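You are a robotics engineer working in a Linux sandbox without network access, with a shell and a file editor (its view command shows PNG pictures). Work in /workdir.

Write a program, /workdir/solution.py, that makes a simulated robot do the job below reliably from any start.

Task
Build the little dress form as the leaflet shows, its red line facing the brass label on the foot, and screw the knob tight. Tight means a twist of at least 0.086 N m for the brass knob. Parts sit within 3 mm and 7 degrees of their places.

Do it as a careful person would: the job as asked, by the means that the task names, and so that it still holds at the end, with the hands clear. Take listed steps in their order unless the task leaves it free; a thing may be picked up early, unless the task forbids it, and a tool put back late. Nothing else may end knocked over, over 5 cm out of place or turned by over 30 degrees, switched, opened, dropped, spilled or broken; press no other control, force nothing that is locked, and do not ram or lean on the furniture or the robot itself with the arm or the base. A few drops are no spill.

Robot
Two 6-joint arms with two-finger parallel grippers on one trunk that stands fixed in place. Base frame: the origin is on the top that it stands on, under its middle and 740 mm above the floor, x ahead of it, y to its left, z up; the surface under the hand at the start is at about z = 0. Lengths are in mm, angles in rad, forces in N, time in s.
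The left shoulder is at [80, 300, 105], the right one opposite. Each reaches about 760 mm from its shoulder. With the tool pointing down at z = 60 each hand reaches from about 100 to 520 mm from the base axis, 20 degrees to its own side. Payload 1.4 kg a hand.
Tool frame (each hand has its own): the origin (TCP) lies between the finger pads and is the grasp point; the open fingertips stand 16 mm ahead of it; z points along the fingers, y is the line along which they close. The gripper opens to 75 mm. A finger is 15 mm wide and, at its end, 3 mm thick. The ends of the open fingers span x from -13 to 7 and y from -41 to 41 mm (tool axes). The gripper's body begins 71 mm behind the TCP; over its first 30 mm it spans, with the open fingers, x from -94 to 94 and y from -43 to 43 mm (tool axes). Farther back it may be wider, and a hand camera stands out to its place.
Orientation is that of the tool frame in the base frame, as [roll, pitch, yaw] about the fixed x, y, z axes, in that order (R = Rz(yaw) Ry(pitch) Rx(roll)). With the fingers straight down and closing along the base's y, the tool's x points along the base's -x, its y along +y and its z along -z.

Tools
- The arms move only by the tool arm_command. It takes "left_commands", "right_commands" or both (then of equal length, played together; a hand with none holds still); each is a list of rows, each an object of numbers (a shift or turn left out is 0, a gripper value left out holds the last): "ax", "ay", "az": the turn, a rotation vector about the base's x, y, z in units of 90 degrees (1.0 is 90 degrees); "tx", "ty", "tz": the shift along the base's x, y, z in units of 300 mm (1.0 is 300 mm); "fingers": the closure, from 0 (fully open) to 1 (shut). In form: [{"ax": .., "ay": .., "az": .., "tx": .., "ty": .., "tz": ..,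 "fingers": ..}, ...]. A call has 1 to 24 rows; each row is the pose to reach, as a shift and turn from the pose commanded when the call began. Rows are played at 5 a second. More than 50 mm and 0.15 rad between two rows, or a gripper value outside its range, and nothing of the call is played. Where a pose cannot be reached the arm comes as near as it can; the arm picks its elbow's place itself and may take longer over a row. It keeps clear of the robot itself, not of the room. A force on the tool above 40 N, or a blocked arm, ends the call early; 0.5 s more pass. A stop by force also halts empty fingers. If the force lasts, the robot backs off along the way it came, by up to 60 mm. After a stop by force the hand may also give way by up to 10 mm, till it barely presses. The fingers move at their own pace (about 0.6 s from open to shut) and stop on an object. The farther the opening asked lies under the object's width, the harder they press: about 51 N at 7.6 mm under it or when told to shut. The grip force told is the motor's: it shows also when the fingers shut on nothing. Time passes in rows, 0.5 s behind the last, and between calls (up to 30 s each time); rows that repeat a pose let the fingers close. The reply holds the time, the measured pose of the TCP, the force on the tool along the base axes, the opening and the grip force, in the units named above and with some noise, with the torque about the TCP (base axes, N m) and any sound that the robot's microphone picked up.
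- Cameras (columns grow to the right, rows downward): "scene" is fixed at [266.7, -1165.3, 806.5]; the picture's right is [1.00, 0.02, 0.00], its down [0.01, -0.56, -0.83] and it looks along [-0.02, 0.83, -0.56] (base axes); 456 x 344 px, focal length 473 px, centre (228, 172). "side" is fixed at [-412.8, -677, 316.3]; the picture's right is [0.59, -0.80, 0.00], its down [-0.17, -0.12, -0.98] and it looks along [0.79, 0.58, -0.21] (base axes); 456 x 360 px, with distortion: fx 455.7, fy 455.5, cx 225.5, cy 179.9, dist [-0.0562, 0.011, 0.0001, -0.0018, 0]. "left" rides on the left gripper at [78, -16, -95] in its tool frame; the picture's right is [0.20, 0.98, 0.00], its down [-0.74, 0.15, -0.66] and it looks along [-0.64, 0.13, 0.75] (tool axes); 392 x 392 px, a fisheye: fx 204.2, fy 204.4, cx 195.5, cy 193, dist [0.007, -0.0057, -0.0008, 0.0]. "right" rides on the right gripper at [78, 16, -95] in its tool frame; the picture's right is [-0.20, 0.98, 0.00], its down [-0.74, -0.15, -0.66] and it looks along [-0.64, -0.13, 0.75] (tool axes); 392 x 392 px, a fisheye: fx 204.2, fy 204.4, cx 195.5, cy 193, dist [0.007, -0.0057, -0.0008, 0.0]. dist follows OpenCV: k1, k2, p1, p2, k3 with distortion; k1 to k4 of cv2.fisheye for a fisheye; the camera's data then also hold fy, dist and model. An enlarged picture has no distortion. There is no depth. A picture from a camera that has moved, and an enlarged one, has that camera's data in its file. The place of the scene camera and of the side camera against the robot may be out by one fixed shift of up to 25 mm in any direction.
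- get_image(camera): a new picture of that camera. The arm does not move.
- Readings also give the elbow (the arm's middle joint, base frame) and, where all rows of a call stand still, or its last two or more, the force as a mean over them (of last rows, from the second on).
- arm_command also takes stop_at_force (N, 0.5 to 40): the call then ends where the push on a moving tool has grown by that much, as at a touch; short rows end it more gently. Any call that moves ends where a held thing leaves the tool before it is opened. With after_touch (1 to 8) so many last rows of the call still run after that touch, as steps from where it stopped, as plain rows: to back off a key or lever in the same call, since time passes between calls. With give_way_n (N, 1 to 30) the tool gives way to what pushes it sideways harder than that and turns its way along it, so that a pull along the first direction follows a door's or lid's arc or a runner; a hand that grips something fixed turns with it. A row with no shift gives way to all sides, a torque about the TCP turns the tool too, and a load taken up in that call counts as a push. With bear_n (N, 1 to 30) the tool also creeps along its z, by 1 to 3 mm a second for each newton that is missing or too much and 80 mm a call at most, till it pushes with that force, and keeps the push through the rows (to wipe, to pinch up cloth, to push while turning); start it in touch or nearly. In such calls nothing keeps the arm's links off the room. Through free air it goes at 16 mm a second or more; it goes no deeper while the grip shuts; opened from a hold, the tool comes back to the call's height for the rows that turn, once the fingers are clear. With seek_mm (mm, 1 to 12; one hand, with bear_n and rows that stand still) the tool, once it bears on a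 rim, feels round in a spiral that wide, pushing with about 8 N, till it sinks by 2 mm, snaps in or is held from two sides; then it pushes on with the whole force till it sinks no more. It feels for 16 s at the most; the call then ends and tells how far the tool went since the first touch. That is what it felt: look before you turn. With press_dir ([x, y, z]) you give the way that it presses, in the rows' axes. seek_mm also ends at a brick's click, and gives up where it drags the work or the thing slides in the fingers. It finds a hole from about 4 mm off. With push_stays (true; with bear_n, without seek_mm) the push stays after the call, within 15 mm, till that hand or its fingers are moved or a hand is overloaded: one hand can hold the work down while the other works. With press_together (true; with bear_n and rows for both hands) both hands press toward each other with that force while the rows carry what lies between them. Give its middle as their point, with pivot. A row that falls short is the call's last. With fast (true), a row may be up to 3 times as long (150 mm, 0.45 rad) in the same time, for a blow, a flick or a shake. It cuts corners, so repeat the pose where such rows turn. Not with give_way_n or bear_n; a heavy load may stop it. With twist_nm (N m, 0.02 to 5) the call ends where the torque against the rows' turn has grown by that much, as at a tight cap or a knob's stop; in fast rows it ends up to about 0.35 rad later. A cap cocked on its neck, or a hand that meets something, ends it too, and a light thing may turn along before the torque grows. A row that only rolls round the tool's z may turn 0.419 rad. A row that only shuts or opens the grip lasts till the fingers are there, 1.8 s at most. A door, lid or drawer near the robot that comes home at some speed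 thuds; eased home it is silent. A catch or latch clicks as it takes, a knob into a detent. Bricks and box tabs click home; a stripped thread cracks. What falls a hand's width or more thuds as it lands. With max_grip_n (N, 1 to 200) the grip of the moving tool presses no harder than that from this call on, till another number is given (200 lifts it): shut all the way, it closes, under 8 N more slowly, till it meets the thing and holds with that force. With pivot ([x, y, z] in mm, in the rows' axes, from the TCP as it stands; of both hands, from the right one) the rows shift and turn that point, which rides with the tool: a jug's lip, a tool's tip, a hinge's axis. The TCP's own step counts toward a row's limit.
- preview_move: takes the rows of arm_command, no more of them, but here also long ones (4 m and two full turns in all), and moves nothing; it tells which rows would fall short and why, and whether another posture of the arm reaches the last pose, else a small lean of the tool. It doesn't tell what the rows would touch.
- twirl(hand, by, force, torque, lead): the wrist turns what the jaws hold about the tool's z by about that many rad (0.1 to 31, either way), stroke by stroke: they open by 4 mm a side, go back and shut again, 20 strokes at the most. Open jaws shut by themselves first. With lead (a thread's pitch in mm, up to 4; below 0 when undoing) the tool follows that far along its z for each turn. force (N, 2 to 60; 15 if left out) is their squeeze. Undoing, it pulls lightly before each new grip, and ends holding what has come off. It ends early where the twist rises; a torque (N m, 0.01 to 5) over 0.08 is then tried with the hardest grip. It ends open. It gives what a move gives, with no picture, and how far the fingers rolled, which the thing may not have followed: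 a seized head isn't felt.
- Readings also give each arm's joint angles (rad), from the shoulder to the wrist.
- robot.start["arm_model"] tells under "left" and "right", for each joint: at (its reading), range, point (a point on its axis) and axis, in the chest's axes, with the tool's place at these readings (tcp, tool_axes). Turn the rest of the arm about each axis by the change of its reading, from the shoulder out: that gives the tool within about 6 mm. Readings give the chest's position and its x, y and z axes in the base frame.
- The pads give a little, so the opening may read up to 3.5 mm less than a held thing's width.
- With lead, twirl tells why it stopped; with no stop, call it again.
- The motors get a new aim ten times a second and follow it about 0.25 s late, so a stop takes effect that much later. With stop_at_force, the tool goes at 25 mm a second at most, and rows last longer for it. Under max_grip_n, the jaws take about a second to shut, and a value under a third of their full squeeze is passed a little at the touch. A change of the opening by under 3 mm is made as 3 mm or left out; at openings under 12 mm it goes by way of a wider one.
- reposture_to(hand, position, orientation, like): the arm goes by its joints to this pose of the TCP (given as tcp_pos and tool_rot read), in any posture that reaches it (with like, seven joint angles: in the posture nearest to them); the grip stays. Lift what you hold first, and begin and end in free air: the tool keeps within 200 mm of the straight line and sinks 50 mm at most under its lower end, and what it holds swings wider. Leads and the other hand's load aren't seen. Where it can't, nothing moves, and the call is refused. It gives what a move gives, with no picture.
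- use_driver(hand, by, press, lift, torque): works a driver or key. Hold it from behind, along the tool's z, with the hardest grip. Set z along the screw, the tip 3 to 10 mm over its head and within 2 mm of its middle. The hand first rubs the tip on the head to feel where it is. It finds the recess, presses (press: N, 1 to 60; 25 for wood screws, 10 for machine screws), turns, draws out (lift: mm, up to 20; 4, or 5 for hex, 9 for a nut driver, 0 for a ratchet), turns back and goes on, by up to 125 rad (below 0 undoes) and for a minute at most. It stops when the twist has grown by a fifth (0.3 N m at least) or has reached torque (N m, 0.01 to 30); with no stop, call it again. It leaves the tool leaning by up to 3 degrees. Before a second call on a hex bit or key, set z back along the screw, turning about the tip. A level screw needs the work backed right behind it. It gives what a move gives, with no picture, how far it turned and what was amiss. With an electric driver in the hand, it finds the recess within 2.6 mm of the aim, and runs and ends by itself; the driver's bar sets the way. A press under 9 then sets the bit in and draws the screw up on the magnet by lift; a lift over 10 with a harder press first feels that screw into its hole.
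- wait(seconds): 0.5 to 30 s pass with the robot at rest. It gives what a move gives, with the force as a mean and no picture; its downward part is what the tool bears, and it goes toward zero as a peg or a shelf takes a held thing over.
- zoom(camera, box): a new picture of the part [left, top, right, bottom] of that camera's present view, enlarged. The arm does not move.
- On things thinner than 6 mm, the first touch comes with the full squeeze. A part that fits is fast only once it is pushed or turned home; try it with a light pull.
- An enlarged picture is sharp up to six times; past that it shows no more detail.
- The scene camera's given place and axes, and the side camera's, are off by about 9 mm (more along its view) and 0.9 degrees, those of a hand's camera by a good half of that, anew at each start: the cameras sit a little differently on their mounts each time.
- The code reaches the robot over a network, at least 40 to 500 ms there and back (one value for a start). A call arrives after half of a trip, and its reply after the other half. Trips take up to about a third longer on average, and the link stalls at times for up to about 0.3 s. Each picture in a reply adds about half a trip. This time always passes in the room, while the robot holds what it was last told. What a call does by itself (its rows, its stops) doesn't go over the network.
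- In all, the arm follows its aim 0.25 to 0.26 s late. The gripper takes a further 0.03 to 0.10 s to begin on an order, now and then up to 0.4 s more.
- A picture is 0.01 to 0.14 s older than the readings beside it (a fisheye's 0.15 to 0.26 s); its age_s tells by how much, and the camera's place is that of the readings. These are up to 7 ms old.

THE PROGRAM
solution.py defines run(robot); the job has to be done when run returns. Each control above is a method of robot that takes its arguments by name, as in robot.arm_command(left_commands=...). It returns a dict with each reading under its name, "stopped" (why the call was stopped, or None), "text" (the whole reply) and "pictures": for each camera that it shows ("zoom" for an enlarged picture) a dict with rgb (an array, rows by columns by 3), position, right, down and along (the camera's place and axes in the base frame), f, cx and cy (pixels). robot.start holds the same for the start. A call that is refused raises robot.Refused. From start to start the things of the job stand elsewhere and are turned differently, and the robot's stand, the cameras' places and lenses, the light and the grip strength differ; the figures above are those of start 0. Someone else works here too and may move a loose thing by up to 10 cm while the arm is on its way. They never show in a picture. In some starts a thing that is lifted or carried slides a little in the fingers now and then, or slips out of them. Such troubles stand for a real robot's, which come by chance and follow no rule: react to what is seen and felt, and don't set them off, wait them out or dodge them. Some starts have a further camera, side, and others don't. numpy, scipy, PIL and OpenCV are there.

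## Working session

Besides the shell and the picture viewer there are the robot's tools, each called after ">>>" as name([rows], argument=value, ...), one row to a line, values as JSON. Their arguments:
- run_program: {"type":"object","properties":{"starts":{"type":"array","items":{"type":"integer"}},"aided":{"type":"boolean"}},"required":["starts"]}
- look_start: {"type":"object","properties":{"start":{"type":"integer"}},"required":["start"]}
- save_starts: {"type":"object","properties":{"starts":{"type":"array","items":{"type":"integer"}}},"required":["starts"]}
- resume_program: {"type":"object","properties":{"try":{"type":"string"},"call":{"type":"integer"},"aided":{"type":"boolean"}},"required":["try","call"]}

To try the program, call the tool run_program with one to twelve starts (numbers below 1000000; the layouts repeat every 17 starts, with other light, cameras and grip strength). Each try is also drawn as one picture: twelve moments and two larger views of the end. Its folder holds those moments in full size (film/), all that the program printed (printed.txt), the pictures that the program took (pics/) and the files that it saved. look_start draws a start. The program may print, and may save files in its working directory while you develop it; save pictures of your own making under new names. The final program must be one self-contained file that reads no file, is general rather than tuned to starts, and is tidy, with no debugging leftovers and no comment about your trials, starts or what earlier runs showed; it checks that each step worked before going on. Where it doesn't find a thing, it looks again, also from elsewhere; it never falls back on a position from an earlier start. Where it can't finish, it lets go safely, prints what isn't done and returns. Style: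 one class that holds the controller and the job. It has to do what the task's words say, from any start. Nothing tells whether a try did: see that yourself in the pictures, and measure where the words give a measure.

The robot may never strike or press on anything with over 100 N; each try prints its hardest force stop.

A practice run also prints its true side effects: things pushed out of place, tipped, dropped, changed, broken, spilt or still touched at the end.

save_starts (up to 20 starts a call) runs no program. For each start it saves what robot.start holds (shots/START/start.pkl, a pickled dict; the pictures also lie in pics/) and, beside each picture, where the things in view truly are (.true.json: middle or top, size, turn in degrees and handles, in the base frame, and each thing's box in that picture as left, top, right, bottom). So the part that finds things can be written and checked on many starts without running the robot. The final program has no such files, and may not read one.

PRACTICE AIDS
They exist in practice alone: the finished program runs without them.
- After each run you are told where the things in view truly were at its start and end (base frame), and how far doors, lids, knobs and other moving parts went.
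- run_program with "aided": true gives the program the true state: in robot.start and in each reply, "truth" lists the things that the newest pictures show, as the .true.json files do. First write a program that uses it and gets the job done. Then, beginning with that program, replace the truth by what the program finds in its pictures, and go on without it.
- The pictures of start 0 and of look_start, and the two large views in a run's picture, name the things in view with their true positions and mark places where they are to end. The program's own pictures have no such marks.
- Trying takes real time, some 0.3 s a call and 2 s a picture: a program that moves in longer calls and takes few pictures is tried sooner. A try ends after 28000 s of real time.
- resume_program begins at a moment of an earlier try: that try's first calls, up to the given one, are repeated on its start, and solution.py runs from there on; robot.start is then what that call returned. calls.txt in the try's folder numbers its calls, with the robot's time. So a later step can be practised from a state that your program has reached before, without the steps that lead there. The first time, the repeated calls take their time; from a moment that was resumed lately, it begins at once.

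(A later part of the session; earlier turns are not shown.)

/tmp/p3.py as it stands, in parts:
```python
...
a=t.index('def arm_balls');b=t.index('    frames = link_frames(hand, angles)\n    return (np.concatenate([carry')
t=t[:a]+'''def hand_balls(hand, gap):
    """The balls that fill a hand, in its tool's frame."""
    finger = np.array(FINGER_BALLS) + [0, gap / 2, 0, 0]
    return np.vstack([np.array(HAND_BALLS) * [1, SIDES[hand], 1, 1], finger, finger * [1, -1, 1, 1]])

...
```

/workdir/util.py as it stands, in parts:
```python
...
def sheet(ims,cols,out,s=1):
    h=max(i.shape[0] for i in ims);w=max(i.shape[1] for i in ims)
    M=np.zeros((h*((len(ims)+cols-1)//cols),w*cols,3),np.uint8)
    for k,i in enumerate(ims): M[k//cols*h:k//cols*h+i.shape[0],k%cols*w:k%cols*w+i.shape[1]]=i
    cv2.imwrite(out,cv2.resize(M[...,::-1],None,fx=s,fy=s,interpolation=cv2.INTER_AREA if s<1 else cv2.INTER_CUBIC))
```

```bash
cd /workdir && cat src/g_handle.py
```

```text
    # ------------------------------------------------------------ handling parts

    def hold(self, name, hand):
        """Notes that a part now rides with a tool."""
        (tool, of_tool), (part, of_part) = self.tool(hand), self.part(name)
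        frame = inverse(tool) @ part
        self.believe(name, frame, IN_JAWS, of_part - adjoint(inverse(frame)) @ of_tool)
        self.holder[name], self.rested[name] = hand, part
        self.upset.add(name)

    def let_go(self, name):
        """Opens the jaws from a part, which stays where it is."""
        frame, jacobian = self.part(name)
        self.believe(name, frame, np.zeros(6), jacobian)
        hand = self.holder.pop(name)
        self.set_jaws(hand, opening(self.gap(hand)))

    def lose(self, name):
        """Forgets where a part is, but for a hint where to look first."""
        print(f'Seeking the {name} again: it', 'has left the hand.' if name in self.holder else 'may have moved.')
        self.hints[name] = self.part(name)[0][:3, 3]
        if name in self.holder:
            self.set_jaws(self.holder.pop(name), OPEN_GAP)
        for lost in self.built if name == 'foot' else [name]:
            del self.poses[lost]

    def lift(self, hand, height):
        """Raises a tool by that height, or as far as it goes."""
        return any(self.glide(hand, at(z=share * height) @ self.tool(hand)[0], 5, learn=0) for share in (1, 0.6, 0.3))

    def back_off(self, hand):
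        """Draws a tool back along its fingers, and up if the arm reaches that high."""
        tool = self.tool(hand)[0]
        return any(self.glide(hand, at(z=lift) @ tool @ at(z=-35), learn=0) for lift in (30, 12, 0))

    def reach_for(self, hand, tool):
        """Travels to where back_off() would take a tool from that pose."""
        return any(self.travel(hand, self.angles_to(hand, at(z=lift) @ tool @ at(z=-35))) for lift in (30, 12, 0))

    def still_held(self, name):
        """Measures how a part sits in the jaws now; it is given up as lost if they are empty."""
        hand = self.holder[name]
        if self.gap(hand) < 2 or self.reading[hand + '_finger_force'] < 0.5:
            self.lose(name)
            return False
        for scale in (0.6, 5):
            self.doubt(name, scale * IN_JAWS)
            if self.look_at(hand, [name], self.corners(name, 3 * scale + 6))[0]:
                break
        return True

    def bring(self, name, frame):
        """Carries a held part to a pose in free air, going on if it has only slid in the jaws."""
        hand = self.holder[name]
        for _ in range(3):
            around = {n: f[:2, 3] for n, f in self.poses.items() if n != name}
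            arrived = self.approach(hand, frame @ inverse(self.poses[name]))
            if not self.still_held(name) or any(n not in self.poses or np.hypot(*(self.poses[n][:2, 3] - xy)) > 15
                                                for n, xy in around.items()):
                return False
            if arrived:
                return True
        return False

    def confirm(self, hand, name):
        """Measures a loose part closely; it is given up as lost if it is not near where it was."""
        for shift in (0.5, 5):
            self.doubt(name, on_table(self.poses[name], shift, shift / 50))
            if self.look_at(hand, [name], self.corners(name, 5 + shift))[0]:
                return True
        self.lose(name)
        return False

    def close_on(self, hand, name, width):
        """Grips a part; if it is not felt between the jaws, they open again."""
        if name == 'ring':
            felt = self.close_on_felt(hand)
        else:
            self.set_jaws(hand, 0, 30)
            felt = -9 < self.gap(hand) - width < 3
        if felt:
            self.hold(name, hand)
        else:
            self.set_jaws(hand, opening(width))
            self.doubt(name, IN_JAWS if name in self.holder else on_table(self.poses[name], 3, 0.1))
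        return felt

    def close_on_felt(self, hand):
        """Seeks the opening at which the ring is held, but not squashed so that its bore would bind."""
        gap = FELT_GAP
        for _ in range(12):
            self.set_jaws(hand, gap, 30)
            excess = self.reading[hand + '_finger_force'] - 1.65
            if abs(excess) < 0.5:
                return True
            gap += np.clip(excess / 4, -0.4, 0.4)
            self.set_jaws(hand, FELT_GAP + 10)
        return False

    def pick(self, name, plan):
        """Takes a part from the table as planned; true if it is held afterwards."""
        hand, curl = plan.hand, curl_for(name, self.poses[name])

        def grip(height):
            return withdrawn(self.poses[name] @ plan.grip, height, curl)

        self.park(self.other(hand))
        self.set_jaws(hand, opening(plan.width))
        if not (self.approach(hand, grip(HOVER)) and self.confirm(hand, name)):
            return False
        if not (self.glide(hand, grip(HOVER - 10)) and self.glide(hand, grip(7), rest=2) and self.confirm(hand, name)
                and self.glide(hand, grip(0), 4) and self.close_on(hand, name, plan.width)):
            self.back_off(hand)
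            return False
        self.glide(hand, withdrawn(self.tool(hand)[0], HOVER, curl or None))
        return self.still_held(name)

    def set_down(self, name, place):
        """Carries a held part to a place on the table, and lets go once it touches."""
        hand = self.holder[name]
        if not (self.bring(name, at(z=HOVER) @ place)
                and self.glide(hand, at(z=8) @ place @ inverse(self.poses[name]), 10)):
            return
        for _ in range(4):
            if self.press(hand, DOWN, 4, 2) < 8:
                break
        self.let_go(name)
        self.believe(name, place, on_table(place, 2, 0.04))
        self.back_off(hand)
        self.regain(hand)

    def put_aside(self, name):
        """Sets a held part down where it came from, or in a free place; failing that, the other hand takes it."""
        hand, home = self.holder[name], self.rested[name]
        if name == 'ring':
            self.set_jaws(hand, FELT_GAP - 5, 30)  # its bore need not stay round for this
        self.park(self.other(hand))
        lowest = carry(home, np.vstack([solid.points for solid in self.shapes[name]]))[:, 2].min()
        places = [home[None]] if lowest < 8 and self.room_at(name, home[:3, 3]) > 30 else []
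        places = np.concatenate(places + [self.free_places(name, lying) for lying in {False, name == 'knob'}])
        places = (places[:, None] @ at(yaw=np.arange(0, 360 if name in ROUND else 1, 15) * DEG)).reshape(-1, 4, 4)
        scores = self.rate(hand, places @ inverse(self.poses[name]), [0, HOVER], opening(self.gap(hand)), near=[])
        if scores.max(initial=0) > LAST_RESORT:
            self.set_down(name, places[np.argmax(np.minimum(scores, 0.4))])
        else:
            self.hand_over(name)

    def hand_over(self, name):
        """Passes a held part to the other hand, for a grip that it cannot be given on the table."""
        giver, plan = self.holder[name], self.meeting(name)
        taker = self.other(giver)
        if not plan:
            return

        def grip(back):
            return self.part(name)[0] @ plan.grip @ at(z=-back)

        def in_sight():
            return self.still_held(name) and self.look_at(taker, [name], self.corners(name, 10))[0]

        self.park(taker)
        self.set_jaws(taker, opening(plan.width))
        if not (self.travel(giver, plan.offer) and self.still_held(name)
                and self.travel(taker, self.angles_to(taker, grip(70)))):
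            return
        stages = (32, 12), (12, 6), (0, 4)
        taken = (all(in_sight() and self.glide(taker, grip(back), pace, rest=2) for back, pace in stages)
                 and self.close_on(taker, name, plan.width))
        free = giver if taken else taker
        if taken:
            self.set_jaws(giver, opening(self.gap(giver)))
        self.glide(free, self.tool(free)[0] @ at(z=-35), 8, learn=0)
        self.park(free)
        if name in self.holder and self.still_held(name) and taken and plan.onward:
            self.put_on(name)

    # ------------------------------------------------------------ building

    def watch_from_aside(self, hand, target, whim):
        """Brings the other camera to see a point at right angles to this hand's; returns the hands that see it."""
        across = unit(np.cross(self.tool(hand, True)[0][:3, 3] - target, [0, 0, 1]))

        def prefer(toward):
            return 1.5 * np.abs(toward @ across) + toward[:, 2].clip(max=0.1) + toward @ whim

        points = target + np.array([[0, 0, -25], [0, 0, 20]])
        found = self.take_view(self.other(hand), points, (-25, 60), (125, 420), prefer)
        return [hand, self.other(hand)] if found else [hand]

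    def watch(self, name, hands):
        """Measures a held part against the one whose peg takes it; true if a camera saw both."""
        peg = PEG[name]
        tip = self.poses[peg] @ at(z=PEG_TIP[peg])
        around = carry(tip, np.array([[0, 0, -50.0]])) if peg in ('foot', 'shoulder') else self.corners(peg)
        pictures = {hand: self.picture(hand, np.vstack([self.corners(name), around])) for hand in hands}
        seen = []
        for fine in (False, True):
            self.doubt(name, 0.05 * IN_JAWS)
            shape = 'stud' if fine and peg == 'shoulder' else peg
            self.doubt(peg, ON_STACK * {'foot': 0.01, 'stud': 0.2}.get(shape, 0.05))
            seen += [[self.measure(name, hand, picture, fine=fine),
                      self.measure(peg, hand, picture, fine=fine, shape=shape)] for hand, picture in pictures.items()]
        return any(map(all, seen))

    def watch_anew(self, name, hands):
        """Looks again with less trust; if that fails too, the topmost section is no longer taken to be in place."""
        self.doubt(PEG[name], ON_STACK)
        seen = self.still_held(name) and self.watch(name, hands)
        if not seen and name in self.holder and PEG[name] == self.built[-1] != 'foot':
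            self.lose(self.built.pop())
        return seen

    def align(self, name, turn, hands):
        """Steers a held part until it hangs just over its peg; every approach scatters, so it may take many."""
        def goal(height):
            seat, tip = self.seat(name)
            return seat @ at(z=tip + height, yaw=turn)

        def misplaced(height):
            miss = step_of(inverse(goal(height)) @ self.part(name)[0])
            off = np.hypot(*miss[:2]) + 4 * np.hypot(*miss[3:5]) + (name not in ROUND) * 8 * abs(miss[5])
            return max(off, abs(miss[2]) / 4)

        for attempt in range(40):
            allowed = 0.5 + 0.015 * attempt
            pressed = attempt and misplaced(7.5) < allowed + 0.2
            if pressed:
                self.press(hands[0], unit((goal(1) - self.part(name)[0])[:3, 3]), 2, 2)
            if attempt % 8 == 0 or misplaced(2.5) < allowed:
                if not (self.watch(name, hands) or self.watch_anew(name, hands)):
                    return False
                if attempt and misplaced(2.5) < allowed + 0.1:
                    return True
            if pressed:
                self.lift(hands[0], 9)
                self.regain(hands[0])
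            if not self.settle(hands[0], goal(7.5) @ inverse(self.poses[name]), max(0.3, 1 / (attempt + 1))):
                return False
        return False

    def lower(self, name, turn, hands):
        """Slides an aligned part down its peg, twisting it a little if it catches; false if it does not go on."""
        hand, tip = hands[0], self.seat(name)[1]

        def height():
            return self.misplacement(name)[2]

        def aside():
            return np.hypot(*self.misplacement(name)[:2])

        def onward(rows, force):
            way = self.seat(name)[0] @ at(z=height() - 25) - self.part(name)[0]
            return self.press(hand, unit(way[:3, 3]), rows, force)

        onward(3, 2)
        for twist in [0] if name in ROUND else [0, 2.5, -2.5, 4, -4]:
            if height() > tip - ENTERED and aside() < 2.5:
                goal = self.seat(name)[0] @ at(z=tip - 4.5, yaw=turn + twist * DEG)
                self.glide(hand, goal @ inverse(self.poses[name]), 3, learn=0)
                if tip - ENTERED < height() < tip - 2.3:
                    onward(2, 2)
        if height() > tip - ENTERED or aside() > 3.5:
            self.doubt(name, IN_JAWS)
            self.doubt(PEG[name], ON_STACK * (PEG[name] != 'foot'))
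            seen = self.watch(name, hands)
            threaded = name == 'knob' and height() < tip - 2.5  # lifting it would lift the shoulder
            if not (threaded or seen and height() < tip - 3 and aside() < 1.5):
                return False
        if name == 'knob':
            onward(2, 2)
            return True
        while height() > 1 and aside() < 4.5 and onward(int(np.clip(height() / 3.2 + 1, 2, 6)), 3) > 1:
            pass
        return aside() < 4.5 or height() < tip - 7

    def misplacement(self, name):
        """A part's shift and turn against its place on the stack."""
        return step_of(inverse(self.seat(name)[0]) @ self.part(name)[0])

    def expect_seated(self, name, spread=(0.5, 0.5, 2.5, 0.03, 0.03, 0.03), height=0.0):
        """Supposes that a part lies in its place on the stack, give or take the spread."""
        seat, (peg, of_peg) = self.seat(name)[0] @ at(z=height), self.part(PEG[name])
        self.believe(name, seat, spread, adjoint(inverse(seat) @ peg) @ of_peg)

    def seek_on_stack(self, name, hands):
        """Measures a part that may lie on the stack; it counts as missing if it is not seen there."""
        self.expect_seated(name)
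        for spread in (0, 1):
            self.doubt(name, spread * np.array([3, 3, 12, 0.12, 0.12, 0.1]))
            pictures = {hand: self.picture(hand, self.corners(name, 12 + 20 * spread)) for hand in hands}
            for hand, picture in pictures.items():
                self.measure(PEG[name], hand, picture)
            seen = [self.measure(name, hand, picture, 0.65 + 0.1 * spread) for hand, picture in pictures.items()]
            if any(seen) and self.misplacement(name)[2] > -3:
                return
        del self.poses[name]

    def seated(self, name):
        """Whether a part lies properly on the one below it; the knob at first rests loosely on its thread's end."""
        miss = self.misplacement(name)
        aside, highest, tilt = (4, 10, 0.25) if name == 'knob' else (2, 1.5, 0.05)
        return np.hypot(*miss[:2]) < aside and -1.5 < miss[2] < highest and np.hypot(*miss[3:5]) < tilt

    def put_on(self, name):
        """Carries a held part to the stack and sets it on its peg."""
        hand = self.holder[name]
        seat, tip = self.seat(name)
        turns = self.spins(name, seat)
        tools = seat @ at(yaw=turns) @ inverse(self.poses[name])
        scores = self.rate(hand, tools, [0, tip + ARRIVAL[-1]], opening(self.gap(hand)),
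                           near=self.built[-2:] + [PEG[name]])
        turn = turns[scores.argmax()]
        stops = seat @ at(z=tip + ARRIVAL, yaw=turn)
        room = self.joint_room(hand, self.angles_to(hand, stops @ inverse(self.poses[name])))
        if not self.bring(name, stops[np.argmax(room.clip(max=0.05))]):
            return
        whim = np.zeros(3)
        for twist in np.radians([0, 0, 5, -5, 0, 5, -5]):
            if twist == 0:
                hands = self.watch_from_aside(hand, (seat @ at(z=tip))[:3, 3], whim)
                whim = np.r_[0.5 * self.random.normal(size=2), name in KEYED]  # turns show better from above
            if not self.align(name, turn + twist, hands):
                break
            if self.lower(name, turn + twist, hands):
                self.hints[name] = seat[:3, 3]
                self.let_go(name)
                self.back_off(hand)
                self.regain(hand)
                return self.seek_on_stack(name, hands)
            self.lift(hand, 12)
            self.regain(hand)
            self.doubt(name, IN_JAWS * [0.5, 0.5, 0.5, 0.5, 0.5, 2])
            self.doubt(PEG[name], ON_STACK * (PEG[name] != 'foot'))
        self.lift(hand, 25)
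```

```bash
cd /workdir && cat src/h_job.py src/z_run.py
```

```text
    # ------------------------------------------------------------ screwing the knob

    def long_stroke(self, whim):
        """The hand, and its tool's poses against the upright knob, for a long clockwise swing round it.

        Without a whim it is the longest.
        """
        strokes = []
        for hand in SIDES:
            for tilt in (80, 70, 90):
                tools = at(z=KNOB_GRIP) @ pointing(np.arange(180, -180, -5) * DEG, tilt * DEG) @ at(z=-9)
                able = self.rate(hand, self.at_knob(tools), [-5, 5], KNOB_GAP, near=ORDER[-4:-1], moved='knob') > 0.5
                strokes += [(hand, tools[first:last]) for first, last in runs_of(able) if last - first > 11]
        require(strokes, 'neither hand can turn the knob')
        hand, tools = max(strokes, key=lambda stroke: len(stroke[1]) * np.exp(whim * self.random.normal()))
        spare = max(2, (len(tools) - 19) // 2)
        return hand, tools[spare:-spare]

    def at_knob(self, tools):
        """Tool poses in the base frame, from poses against the upright knob."""
        return at(*self.poses['knob'][:3, 3]) @ tools

    def swing(self, hand, tools, pace=30, **options):
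        """Moves a tool through poses that are given against the knob."""
        return self.follow(hand, list(self.angles_to(hand, self.at_knob(tools))), pace, **options)

    def knob_gap(self, hand):
        """Measures the top of the stack; returns the gap under the knob, which is infinite if it is not seen."""
        for spread in (0.5, 2, 5):
            self.doubt('shoulder', [spread, spread, spread / 10, 0.004, 0.004, 0.03])
            for name in ORDER[-3:]:
                self.doubt(name, [0.2, 0.2, spread / (1 if name == 'knob' else 10), 0.002, 0.002, 0])
            if all(self.look_at(hand, ORDER[-3:])[1:]):
                return self.misplacement('knob')[2] - self.misplacement('disc')[2]
        return np.inf

    def go_to_knob(self, hand, tool):
        """Brings the open jaws around the knob."""
        self.regain(hand)
        self.set_jaws(hand, KNOB_GAP)
        return (self.reach_for(hand, self.at_knob(tool)) and self.knob_gap(hand) < 10
                and self.glide(hand, self.at_knob(tool)))

    def grip_knob(self, hand, tool, force):
        """Centres the jaws on the knob and closes them; they open again if they meet anything else."""
        for allowed in np.linspace(1, 1.4, 10):
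            if self.knob_gap(hand) > 10:
                break
            miss = (inverse(self.at_knob(tool)) @ self.tool(hand)[0])[:3, 3]
            if np.abs(miss / [2.5, 1.2, 2.2]).max() < allowed:
                self.set_jaws(hand, 0, force)
                if abs(self.gap(hand) - GRIP['knob'][2]) < 2.5:
                    return True
                self.set_jaws(hand, KNOB_GAP)
            self.swing(hand, tool[None], 4)
        return False

    def screw(self, hand, tools):
        """Turns the knob stroke by stroke till it is down and resists repeatedly; returns that twist, or else 0."""
        torques, resisted, middle = [0.05] * 5, 0, len(tools) // 2
        for _ in range(900 // len(tools)):
            if not (self.swing(hand, tools[middle::-1], 45) and self.grip_knob(hand, tools[0], 30)):
                break
            twist = 0
            for reached in range(2, len(tools), 2):
                turned = self.swing(hand, at(z=-reached / 72) @ tools[reached - 1:reached + 1], learn=0.3)
                torques.append(self.reading[hand + '_wrist_torque'][2])
                twist = max(twist, turned * (min(torques[-2:]) - np.median(torques)))
                if twist > FIRM or not turned:
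                    reached = max(0, reached - 3)  # takes the strain off the arm and the stack
                    self.swing(hand, tools[reached:reached + 3][::-1], learn=0)
                    break
            self.set_jaws(hand, KNOB_GAP)
            resisted += 2 if self.knob_gap(hand) < 1.2 and twist > FIRM else int(twist > TIGHT)
            self.swing(hand, tools[np.linspace(reached, middle, 5).astype(int)], 45)
            if resisted >= 4:
                return twist
        return 0

    def inspect(self):
        """Measures the whole stack from two sides; returns each keyed part's shift and turn against the foot."""
        foot, sights = self.poses['foot'], []
        points = (foot @ at(z=[10, 120, 230]))[:, :3, 3]
        heights = {name: self.misplacement(name)[2] * (name == 'knob') for name in ORDER[3:]}

        def shows_turns(toward):
            x, y = unit(toward[:, :2] @ foot[:2, :2]).T
            return (np.abs(x * y) * 2 + (y < -0.4) - np.abs(toward[:, 2] - 0.35) + toward @ whim
                    - sum(3 * (toward @ sight) ** 2 for sight in sights))

        for attempt, hand in enumerate(list(SIDES) * 4):
            whim = 0.3 * (attempt // 2) * self.random.normal(size=3)
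            if len(sights) < 2 and self.take_view(hand, points, (5, 50), (220, 420), shows_turns):
                if not sights:
                    self.doubt('foot', on_table(foot, 1, 0.04))
                    for name, height in heights.items():
                        self.expect_seated(name, ON_POST if name == 'plate' else ON_TENON, height)
                seen = self.look_at(hand, ['foot'])
                for names in (KEYED[:3], KEYED[3:5], KEYED[5:]):
                    seen += self.look_at(hand, names, fine=True)
                if seen[0] and seen.count(True) >= len(KEYED):
                    sights.append(unit(self.tool(hand, True)[0][:3, 3] - points[1]))
            self.park(hand)
        require(sights, 'the stack cannot be seen for its check')
        plate, frames = self.misplacement('plate'), inverse(self.poses['plate']) @ [self.poses[n] for n in KEYED]
        return plate[:2] + frames[:, :2, 3], plate[5] + yaw_of(frames)

    def rock(self, hand, tool, shift, turn):
        """Screwing shifts and twists the stack by the play of its tenons; rocking it less and less takes that out."""
        if not self.grip_knob(hand, tool, 10):
            return
        centred = at(*self.poses['foot'][:2, :2] @ -shift)
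        stops = np.array([turn, 13 * DEG, -9 * DEG, 4.5 * DEG, 0]) - turn
        for first, last in zip(stops, stops[1:]):
            self.swing(hand, centred @ at(yaw=np.linspace(first, last, 8)[1:]) @ tool, learn=0)
        self.set_jaws(hand, KNOB_GAP)
        self.swing(hand, centred @ at(yaw=np.linspace(stops[-1], 0, 5)) @ tool)

    def finish(self):
        """Screws the knob tight and brings the sections in line, with a check of the stack before and after each."""
        twist = 0
        for attempt, allowed in enumerate(np.linspace(0.58, 0.95, 12)):
            for hand in SIDES:
                self.park(hand)
            shifts, turns = self.inspect()
            shift, turn = np.hypot(*shifts.T).max(), np.abs(turns).max()
            if twist and max(shift / OFF_PLACE, turn / OFF_LINE) < allowed:
                print(f'Done: knob at {twist:.2f} N m, sections within {shift:.1f} mm and {turn / DEG:.1f} degrees.')
                return
            hand, tools = self.long_stroke(0.15 * (attempt - bool(twist)))
            if self.go_to_knob(hand, tools[len(tools) // 2]):
                if twist:
                    self.rock(hand, tools[len(tools) // 2], shifts[-1], turns[-1])
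                else:
                    twist = self.screw(hand, tools)
                self.back_off(hand)
        raise Unfinished('the sections are not in line' if twist else 'the knob does not get tight')

    # ------------------------------------------------------------ the job

    def crowding(self, name):
        """The parts of later steps that lie close to a part."""
        return [later for later in ORDER[len(self.built) + 1:]
                if np.hypot(*(self.poses[later] - self.poses[name])[:2, 3]) < ELBOW_ROOM]

    def shut_off(self):
        """The parts that the hands would hardly get at in their turn, as the stack grows in the way."""
        poses, found = self.poses, []
        self.poses = dict(poses)
        for name in ORDER[len(self.built):]:
            grasps, frame = self.grasps(name), poses[name][None]
            if all(self.rate_grasps(hand, name, frame, grasps.tools, grasps.widths)[0].max() < 0.2 for hand in SIDES):
                found.append(name)
            self.poses[name] = self.seat(name)[0]
        self.poses = poses
        return found

    def choose(self, name, make_room):
        """The plan to follow now: for a part that would be in the way or shut off later, or else for the one due."""
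        early = self.crowding('foot') + (self.shut_off() if name == 'plate' else []) if make_room else []
        plans = []
        for plan in filter(None, map(self.plan, early + [name] + self.crowding(name))):
            if plan.score > 0.05:
                return plan
            plans += [plan] * (plan.name == name)
        return plans[0] if plans else None

    def advance(self, name, make_room):
        """Does the next step toward having a part on the stack, whatever became of the step before."""
        self.find_missing()
        if self.holder:
            return self.put_aside(*self.holder)
        if self.seated(name):
            return self.built.append(name)
        if name in self.unread:
            return self.examine(name)
        plan = self.choose(name, make_room)
        if not plan:
            return self.lose(name)  # it may not lie as it is thought to
        if not self.pick(plan.name, plan):
            return
        if plan.way == 'stack':
            self.put_on(name)
        elif plan.way == 'table':
            self.set_down(plan.name, plan.place)
        else:
            self.hand_over(name)

    def build(self):
        """Stacks the parts in the leaflet's order and screws the knob tight."""
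        self.survey()
        steps = dict.fromkeys(ORDER, 0)
        while len(self.built) < len(ORDER):
            name = ORDER[len(self.built)]
            steps[name] += 1
            require(steps[name] < 30, f'the {name} cannot be put on the stack')
            if steps[name] % 7 == 0 and name in self.poses and name not in self.holder and not self.seated(name):
                self.lose(name)  # what keeps failing may not lie as it is thought to
            self.advance(name, steps[name] < 6)
        self.finish()

    def withdraw(self):
        """Sets down whatever is still held, and takes both hands out of the way."""
        for name in list(self.holder) * 4:
            if name in self.holder:
                self.put_aside(name)
        for hand in SIDES:
            if hand not in self.holder.values():
                self.set_jaws(hand, opening(self.gap(hand)))
                if self.clearance(hand, self.arms[hand].angles[None], self.gap(hand))[0] < 20:
                    self.back_off(hand)
                self.park(hand)

    def work(self):
        """Does the job; whatever stops it is told, and the hands let go and withdraw all the same."""
        for step in (self.build, self.withdraw):
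            try:
                step()
            except Exception as trouble:
                left = [name for name in ORDER if name not in self.built]
                print(f'Not done: {trouble}.', f'Not on the stack: {", ".join(left)}.' if left else '')


def run(robot):
    DressForm(robot).work()
```

```bash
cd /workdir && awk '$2>1330 && $2<1750' runs/078_start1023/calls.txt | awk '{printf "%s:%s:%s ", $1, $2, substr($4,1,3)} END{print ""}' | fold -w 200; ls runs/078_start1023/pics/*.png | sed 's/.*\///' | sort -n | awk -F_ '$1>950' | tr '\n' ' ' | sed 's/.png//g' | fold -w 200; cat util.py | head -40
```

```text
742:1330.5:arm 743:1331.7:rep 744:1333.6:arm 745:1335.0:arm 746:1335.4:zoo 747:1336.0:zoo 748:1338.2:arm 749:1339.4:rep 750:1341.3:arm 751:1341.7:zoo 752:1342.4:zoo 753:1345.0:arm 754:1346.3:arm 755:1
347.8:arm 756:1349.0:rep 757:1351.0:arm 758:1352.3:arm 759:1354.0:arm 760:1355.1:rep 761:1357.2:arm 762:1358.6:arm 763:1360.2:arm 764:1361.4:rep 765:1363.3:arm 766:1364.7:arm 767:1366.3:arm 768:1367.5
:rep 769:1369.5:arm 770:1370.9:arm 771:1372.5:arm 772:1373.7:rep 773:1375.6:arm 774:1377.0:arm 775:1378.5:arm 776:1379.6:rep 777:1381.6:arm 778:1383.7:arm 779:1385.1:arm 780:1385.5:zoo 781:1386.2:zoo 
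782:1388.3:arm 783:1389.4:rep 784:1391.4:arm 785:1392.7:arm 786:1393.2:zoo 787:1393.9:zoo 788:1396.1:arm 789:1398.2:arm 790:1400.0:arm 791:1401.8:arm 792:1402.9:rep 793:1403.4:zoo 794:1404.0:zoo 795:1
409.7:arm 796:1411.5:arm 797:1413.3:arm 798:1418.7:arm 799:1420.7:arm 800:1421.1:get 801:1423.4:arm 802:1423.9:zoo 803:1425.6:arm 804:1427.4:arm 805:1427.8:zoo 806:1429.6:arm 807:1433.0:arm 808:1434.8
:arm 809:1435.3:zoo 810:1437.4:arm 811:1442.9:arm 812:1445.0:arm 813:1445.5:get 814:1447.4:arm 815:1447.8:zoo 816:1453.4:arm 817:1454.9:arm 818:1455.4:zoo 819:1456.0:zoo 820:1458.8:arm 821:1460.7:arm 
822:1462.0:arm 823:1463.7:arm 824:1464.8:rep 825:1466.8:arm 826:1468.1:arm 827:1468.7:zoo 828:1469.4:zoo 829:1471.5:arm 830:1472.6:rep 831:1474.6:arm 832:1475.9:arm 833:1476.4:zoo 834:1477.0:zoo 835:1
479.1:arm 836:1480.3:rep 837:1482.2:arm 838:1483.6:arm 839:1484.0:zoo 840:1484.7:zoo 841:1486.9:arm 842:1488.3:arm 843:1490.0:arm 844:1492.0:arm 845:1493.1:rep 846:1493.6:zoo 847:1494.3:zoo 848:1498.7
:arm 849:1500.4:arm 850:1503.8:arm 851:1504.2:get 852:1506.1:arm 853:1506.5:zoo 854:1508.7:arm 855:1510.4:arm 856:1510.9:zoo 857:1512.9:arm 858:1516.5:arm 859:1518.2:arm 860:1518.7:zoo 861:1520.6:arm 
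862:1521.0:get 863:1522.8:arm 864:1523.2:zoo 865:1527.7:arm 866:1528.1:zoo 867:1528.8:zoo 868:1529.9:zoo 869:1530.8:zoo 870:1531.4:zoo 871:1534.5:arm 872:1538.4:arm 873:1544.3:arm 874:1546.6:arm 875:1
547.1:get 876:1548.8:arm 877:1549.2:zoo 878:1552.0:arm 879:1553.9:arm 880:1555.6:arm 881:1557.8:arm 882:1558.9:rep 883:1560.6:arm 884:1562.2:arm 885:1563.8:arm 886:1565.5:arm 887:1566.1:get 888:1568.8
:arm 889:1569.2:zoo 890:1571.9:arm 891:1573.7:arm 892:1574.1:zoo 893:1576.6:arm 894:1579.9:arm 895:1581.6:arm 896:1582.0:zoo 897:1584.4:arm 898:1590.1:arm 899:1592.6:arm 900:1593.1:get 901:1594.8:arm 
902:1595.3:zoo 903:1598.6:arm 904:1599.1:zoo 905:1599.8:zoo 906:1602.9:arm 907:1605.0:arm 908:1607.2:arm 909:1608.5:arm 910:1610.1:arm 911:1611.3:rep 912:1613.5:arm 913:1614.9:arm 914:1616.5:arm 915:1
617.7:rep 916:1619.6:arm 917:1621.0:arm 918:1622.6:arm 919:1623.9:rep 920:1626.0:arm 921:1627.4:arm 922:1629.1:arm 923:1630.3:rep 924:1632.5:arm 925:1634.8:arm 926:1636.0:arm 927:1636.6:zoo 928:1637.2
:zoo 929:1638.5:zoo 930:1639.2:zoo 931:1639.8:zoo 932:1642.8:arm 933:1646.0:arm 934:1651.8:arm 935:1654.3:arm 936:1654.7:get 937:1657.4:arm 938:1657.8:zoo 939:1660.1:arm 940:1661.9:arm 941:1663.8:arm 
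942:1666.0:arm 943:1667.2:rep 944:1668.9:arm 945:1670.4:arm 946:1672.3:arm 947:1673.9:arm 948:1674.3:get 949:1677.1:arm 950:1677.5:zoo 951:1679.2:arm 952:1680.9:arm 953:1681.4:zoo 954:1683.5:arm 955:1
686.8:arm 956:1688.5:arm 957:1689.0:zoo 958:1691.2:arm 959:1697.1:arm 960:1699.7:arm 961:1700.1:get 962:1701.9:arm 963:1702.3:zoo 964:1706.8:arm 965:1707.3:zoo 966:1708.0:zoo 967:1709.2:zoo 968:1710.0
:zoo 969:1710.8:zoo 970:1714.1:arm 971:1718.4:arm 972:1724.4:arm 973:1726.8:arm 974:1727.3:get 975:1729.9:arm 976:1730.4:zoo 977:1733.1:arm 978:1734.9:arm 979:1736.7:arm 980:1738.8:arm 981:1740.1:rep 
982:1741.8:arm 983:1743.4:arm 984:1745.4:arm 985:1746.9:arm 986:1747.3:get 
952_right 954_zoom 957_zoom 961_zoom 965_right 967_zoom 969_zoom 970_zoom 992_zoom 993_zoom 994_zoom 995_zoom 996_zoom 1002_right 1004_zoom 1014_right 1016_zoom 1019_zoom 1023_zoom 1027_right 1029_zoo
m 1031_zoom 1032_zoom 1033_zoom 1034_zoom 1035_zoom 1040_right 1042_zoom 1053_right 1055_zoom 1058_zoom 1062_zoom 1066_right 1068_zoom 1070_zoom 1071_zoom 1087_zoom 1088_zoom 1089_zoom 1090_zoom 1091_
zoom 1096_right 1098_zoom 1110_right 1112_zoom 1115_zoom 1119_zoom 1123_right 1125_zoom 1127_zoom 1128_zoom 1129_zoom 1130_zoom 1131_zoom 1136_right 1138_zoom 1148_right 1150_zoom 1153_zoom 1158_zoom 
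1162_right 1164_zoom 1166_zoom 1167_zoom 1168_zoom 1169_zoom 1170_zoom 1175_right 1177_zoom 1188_left 1189_zoom 1194_right 1196_zoom 1199_zoom 1203_zoom 1208_right 1210_zoom 1212_zoom 1213_zoom 1214_z
oom 1215_zoom 1216_zoom 1221_right 1223_zoom 1233_right 1235_zoom 1238_zoom 1242_zoom 1246_right 1248_zoom 1250_zoom 1251_zoom 1264_zoom 1265_zoom 1266_zoom 1267_zoom 1268_zoom 1273_right 1275_zoom 12
86_right 1288_zoom 1291_zoom 1295_zoom 1299_right 1301_zoom 1303_zoom 1304_zoom 1305_zoom 1306_zoom 1307_zoom 1312_right 1313_zoom 1315_zoom 1327_right 1329_zoom 1332_zoom 1336_zoom 1340_right 1342_zo
om 1344_zoom 1345_zoom 1346_zoom 1347_zoom 1348_zoom 1353_right 1354_zoom 1356_zoom 1367_right 1369_zoom 1372_zoom 1376_zoom 1380_right 1382_zoom 1384_zoom 1385_zoom 1386_zoom 1387_zoom 1388_zoom 1394
_right 1395_zoom 1397_zoom 1408_right 1410_zoom 1413_zoom 1417_zoom 1421_right 1423_zoom 1425_zoom 1426_zoom 1427_zoom 1428_zoom 1429_zoom 1434_right 1435_zoom 1437_zoom 1448_right 1450_zoom 1453_zoom
 1457_zoom 1461_right 1464_zoom 1466_zoom 1467_zoom 1468_zoom 1469_zoom 1470_zoom 1475_right 1476_zoom 1478_zoom 1489_left 1490_zoom 1491_zoom 1492_zoom 1495_zoom 1496_zoom 1497_left 1501_left 1502_zo
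om 1507_right 1509_zoom 1512_zoom 1516_zoom 1520_right 1522_zoom 1524_zoom 1525_zoom 1526_zoom 1527_zoom 1528_zoom 1534_right 1535_zoom 1537_zoom import pickle,numpy as np,cv2,sys,glob
def sheet(ims,cols,out,s=1):
    h=max(i.shape[0] for i in ims);w=max(i.shape[1] for i in ims)
    M=np.zeros((h*((len(ims)+cols-1)//cols),w*cols,3),np.uint8)
    for k,i in enumerate(ims): M[k//cols*h:k//cols*h+i.shape[0],k%cols*w:k%cols*w+i.shape[1]]=i
    cv2.imwrite(out,cv2.resize(M[...,::-1],None,fx=s,fy=s,interpolation=cv2.INTER_AREA if s<1 else cv2.INTER_CUBIC))
```

```bash
cd /workdir && cat > shp.py <<'E'
import sys,glob,cv2,numpy as np
from util import sheet
d=sys.argv[1]; a,b=int(sys.argv[2]),int(sys.argv[3]); cols=int(sys.argv[4]) if len(sys.argv)>4 else 5; px=int(sys.argv[5]) if len(sys.argv)>5 else 260
fs=sorted((int(f.split('/')[-1].split('_')[0]),f) for f in glob.glob('runs/%s/pics/*.png'%d))
ims=[]
for n,f in fs:
    if a<=n<=b:
        im=cv2.resize(cv2.imread(f),(px,px),interpolation=cv2.INTER_AREA)
        cv2.putText(im,f.split('/')[-1][:-4],(3,14),0,0.5,(0,255,255),1)
        ims.append(im[...,::-1])
sheet(ims,cols,'v/a.png')
E
python shp.py 078_start1023 850 934 6 230
```

```text
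(no output)
```

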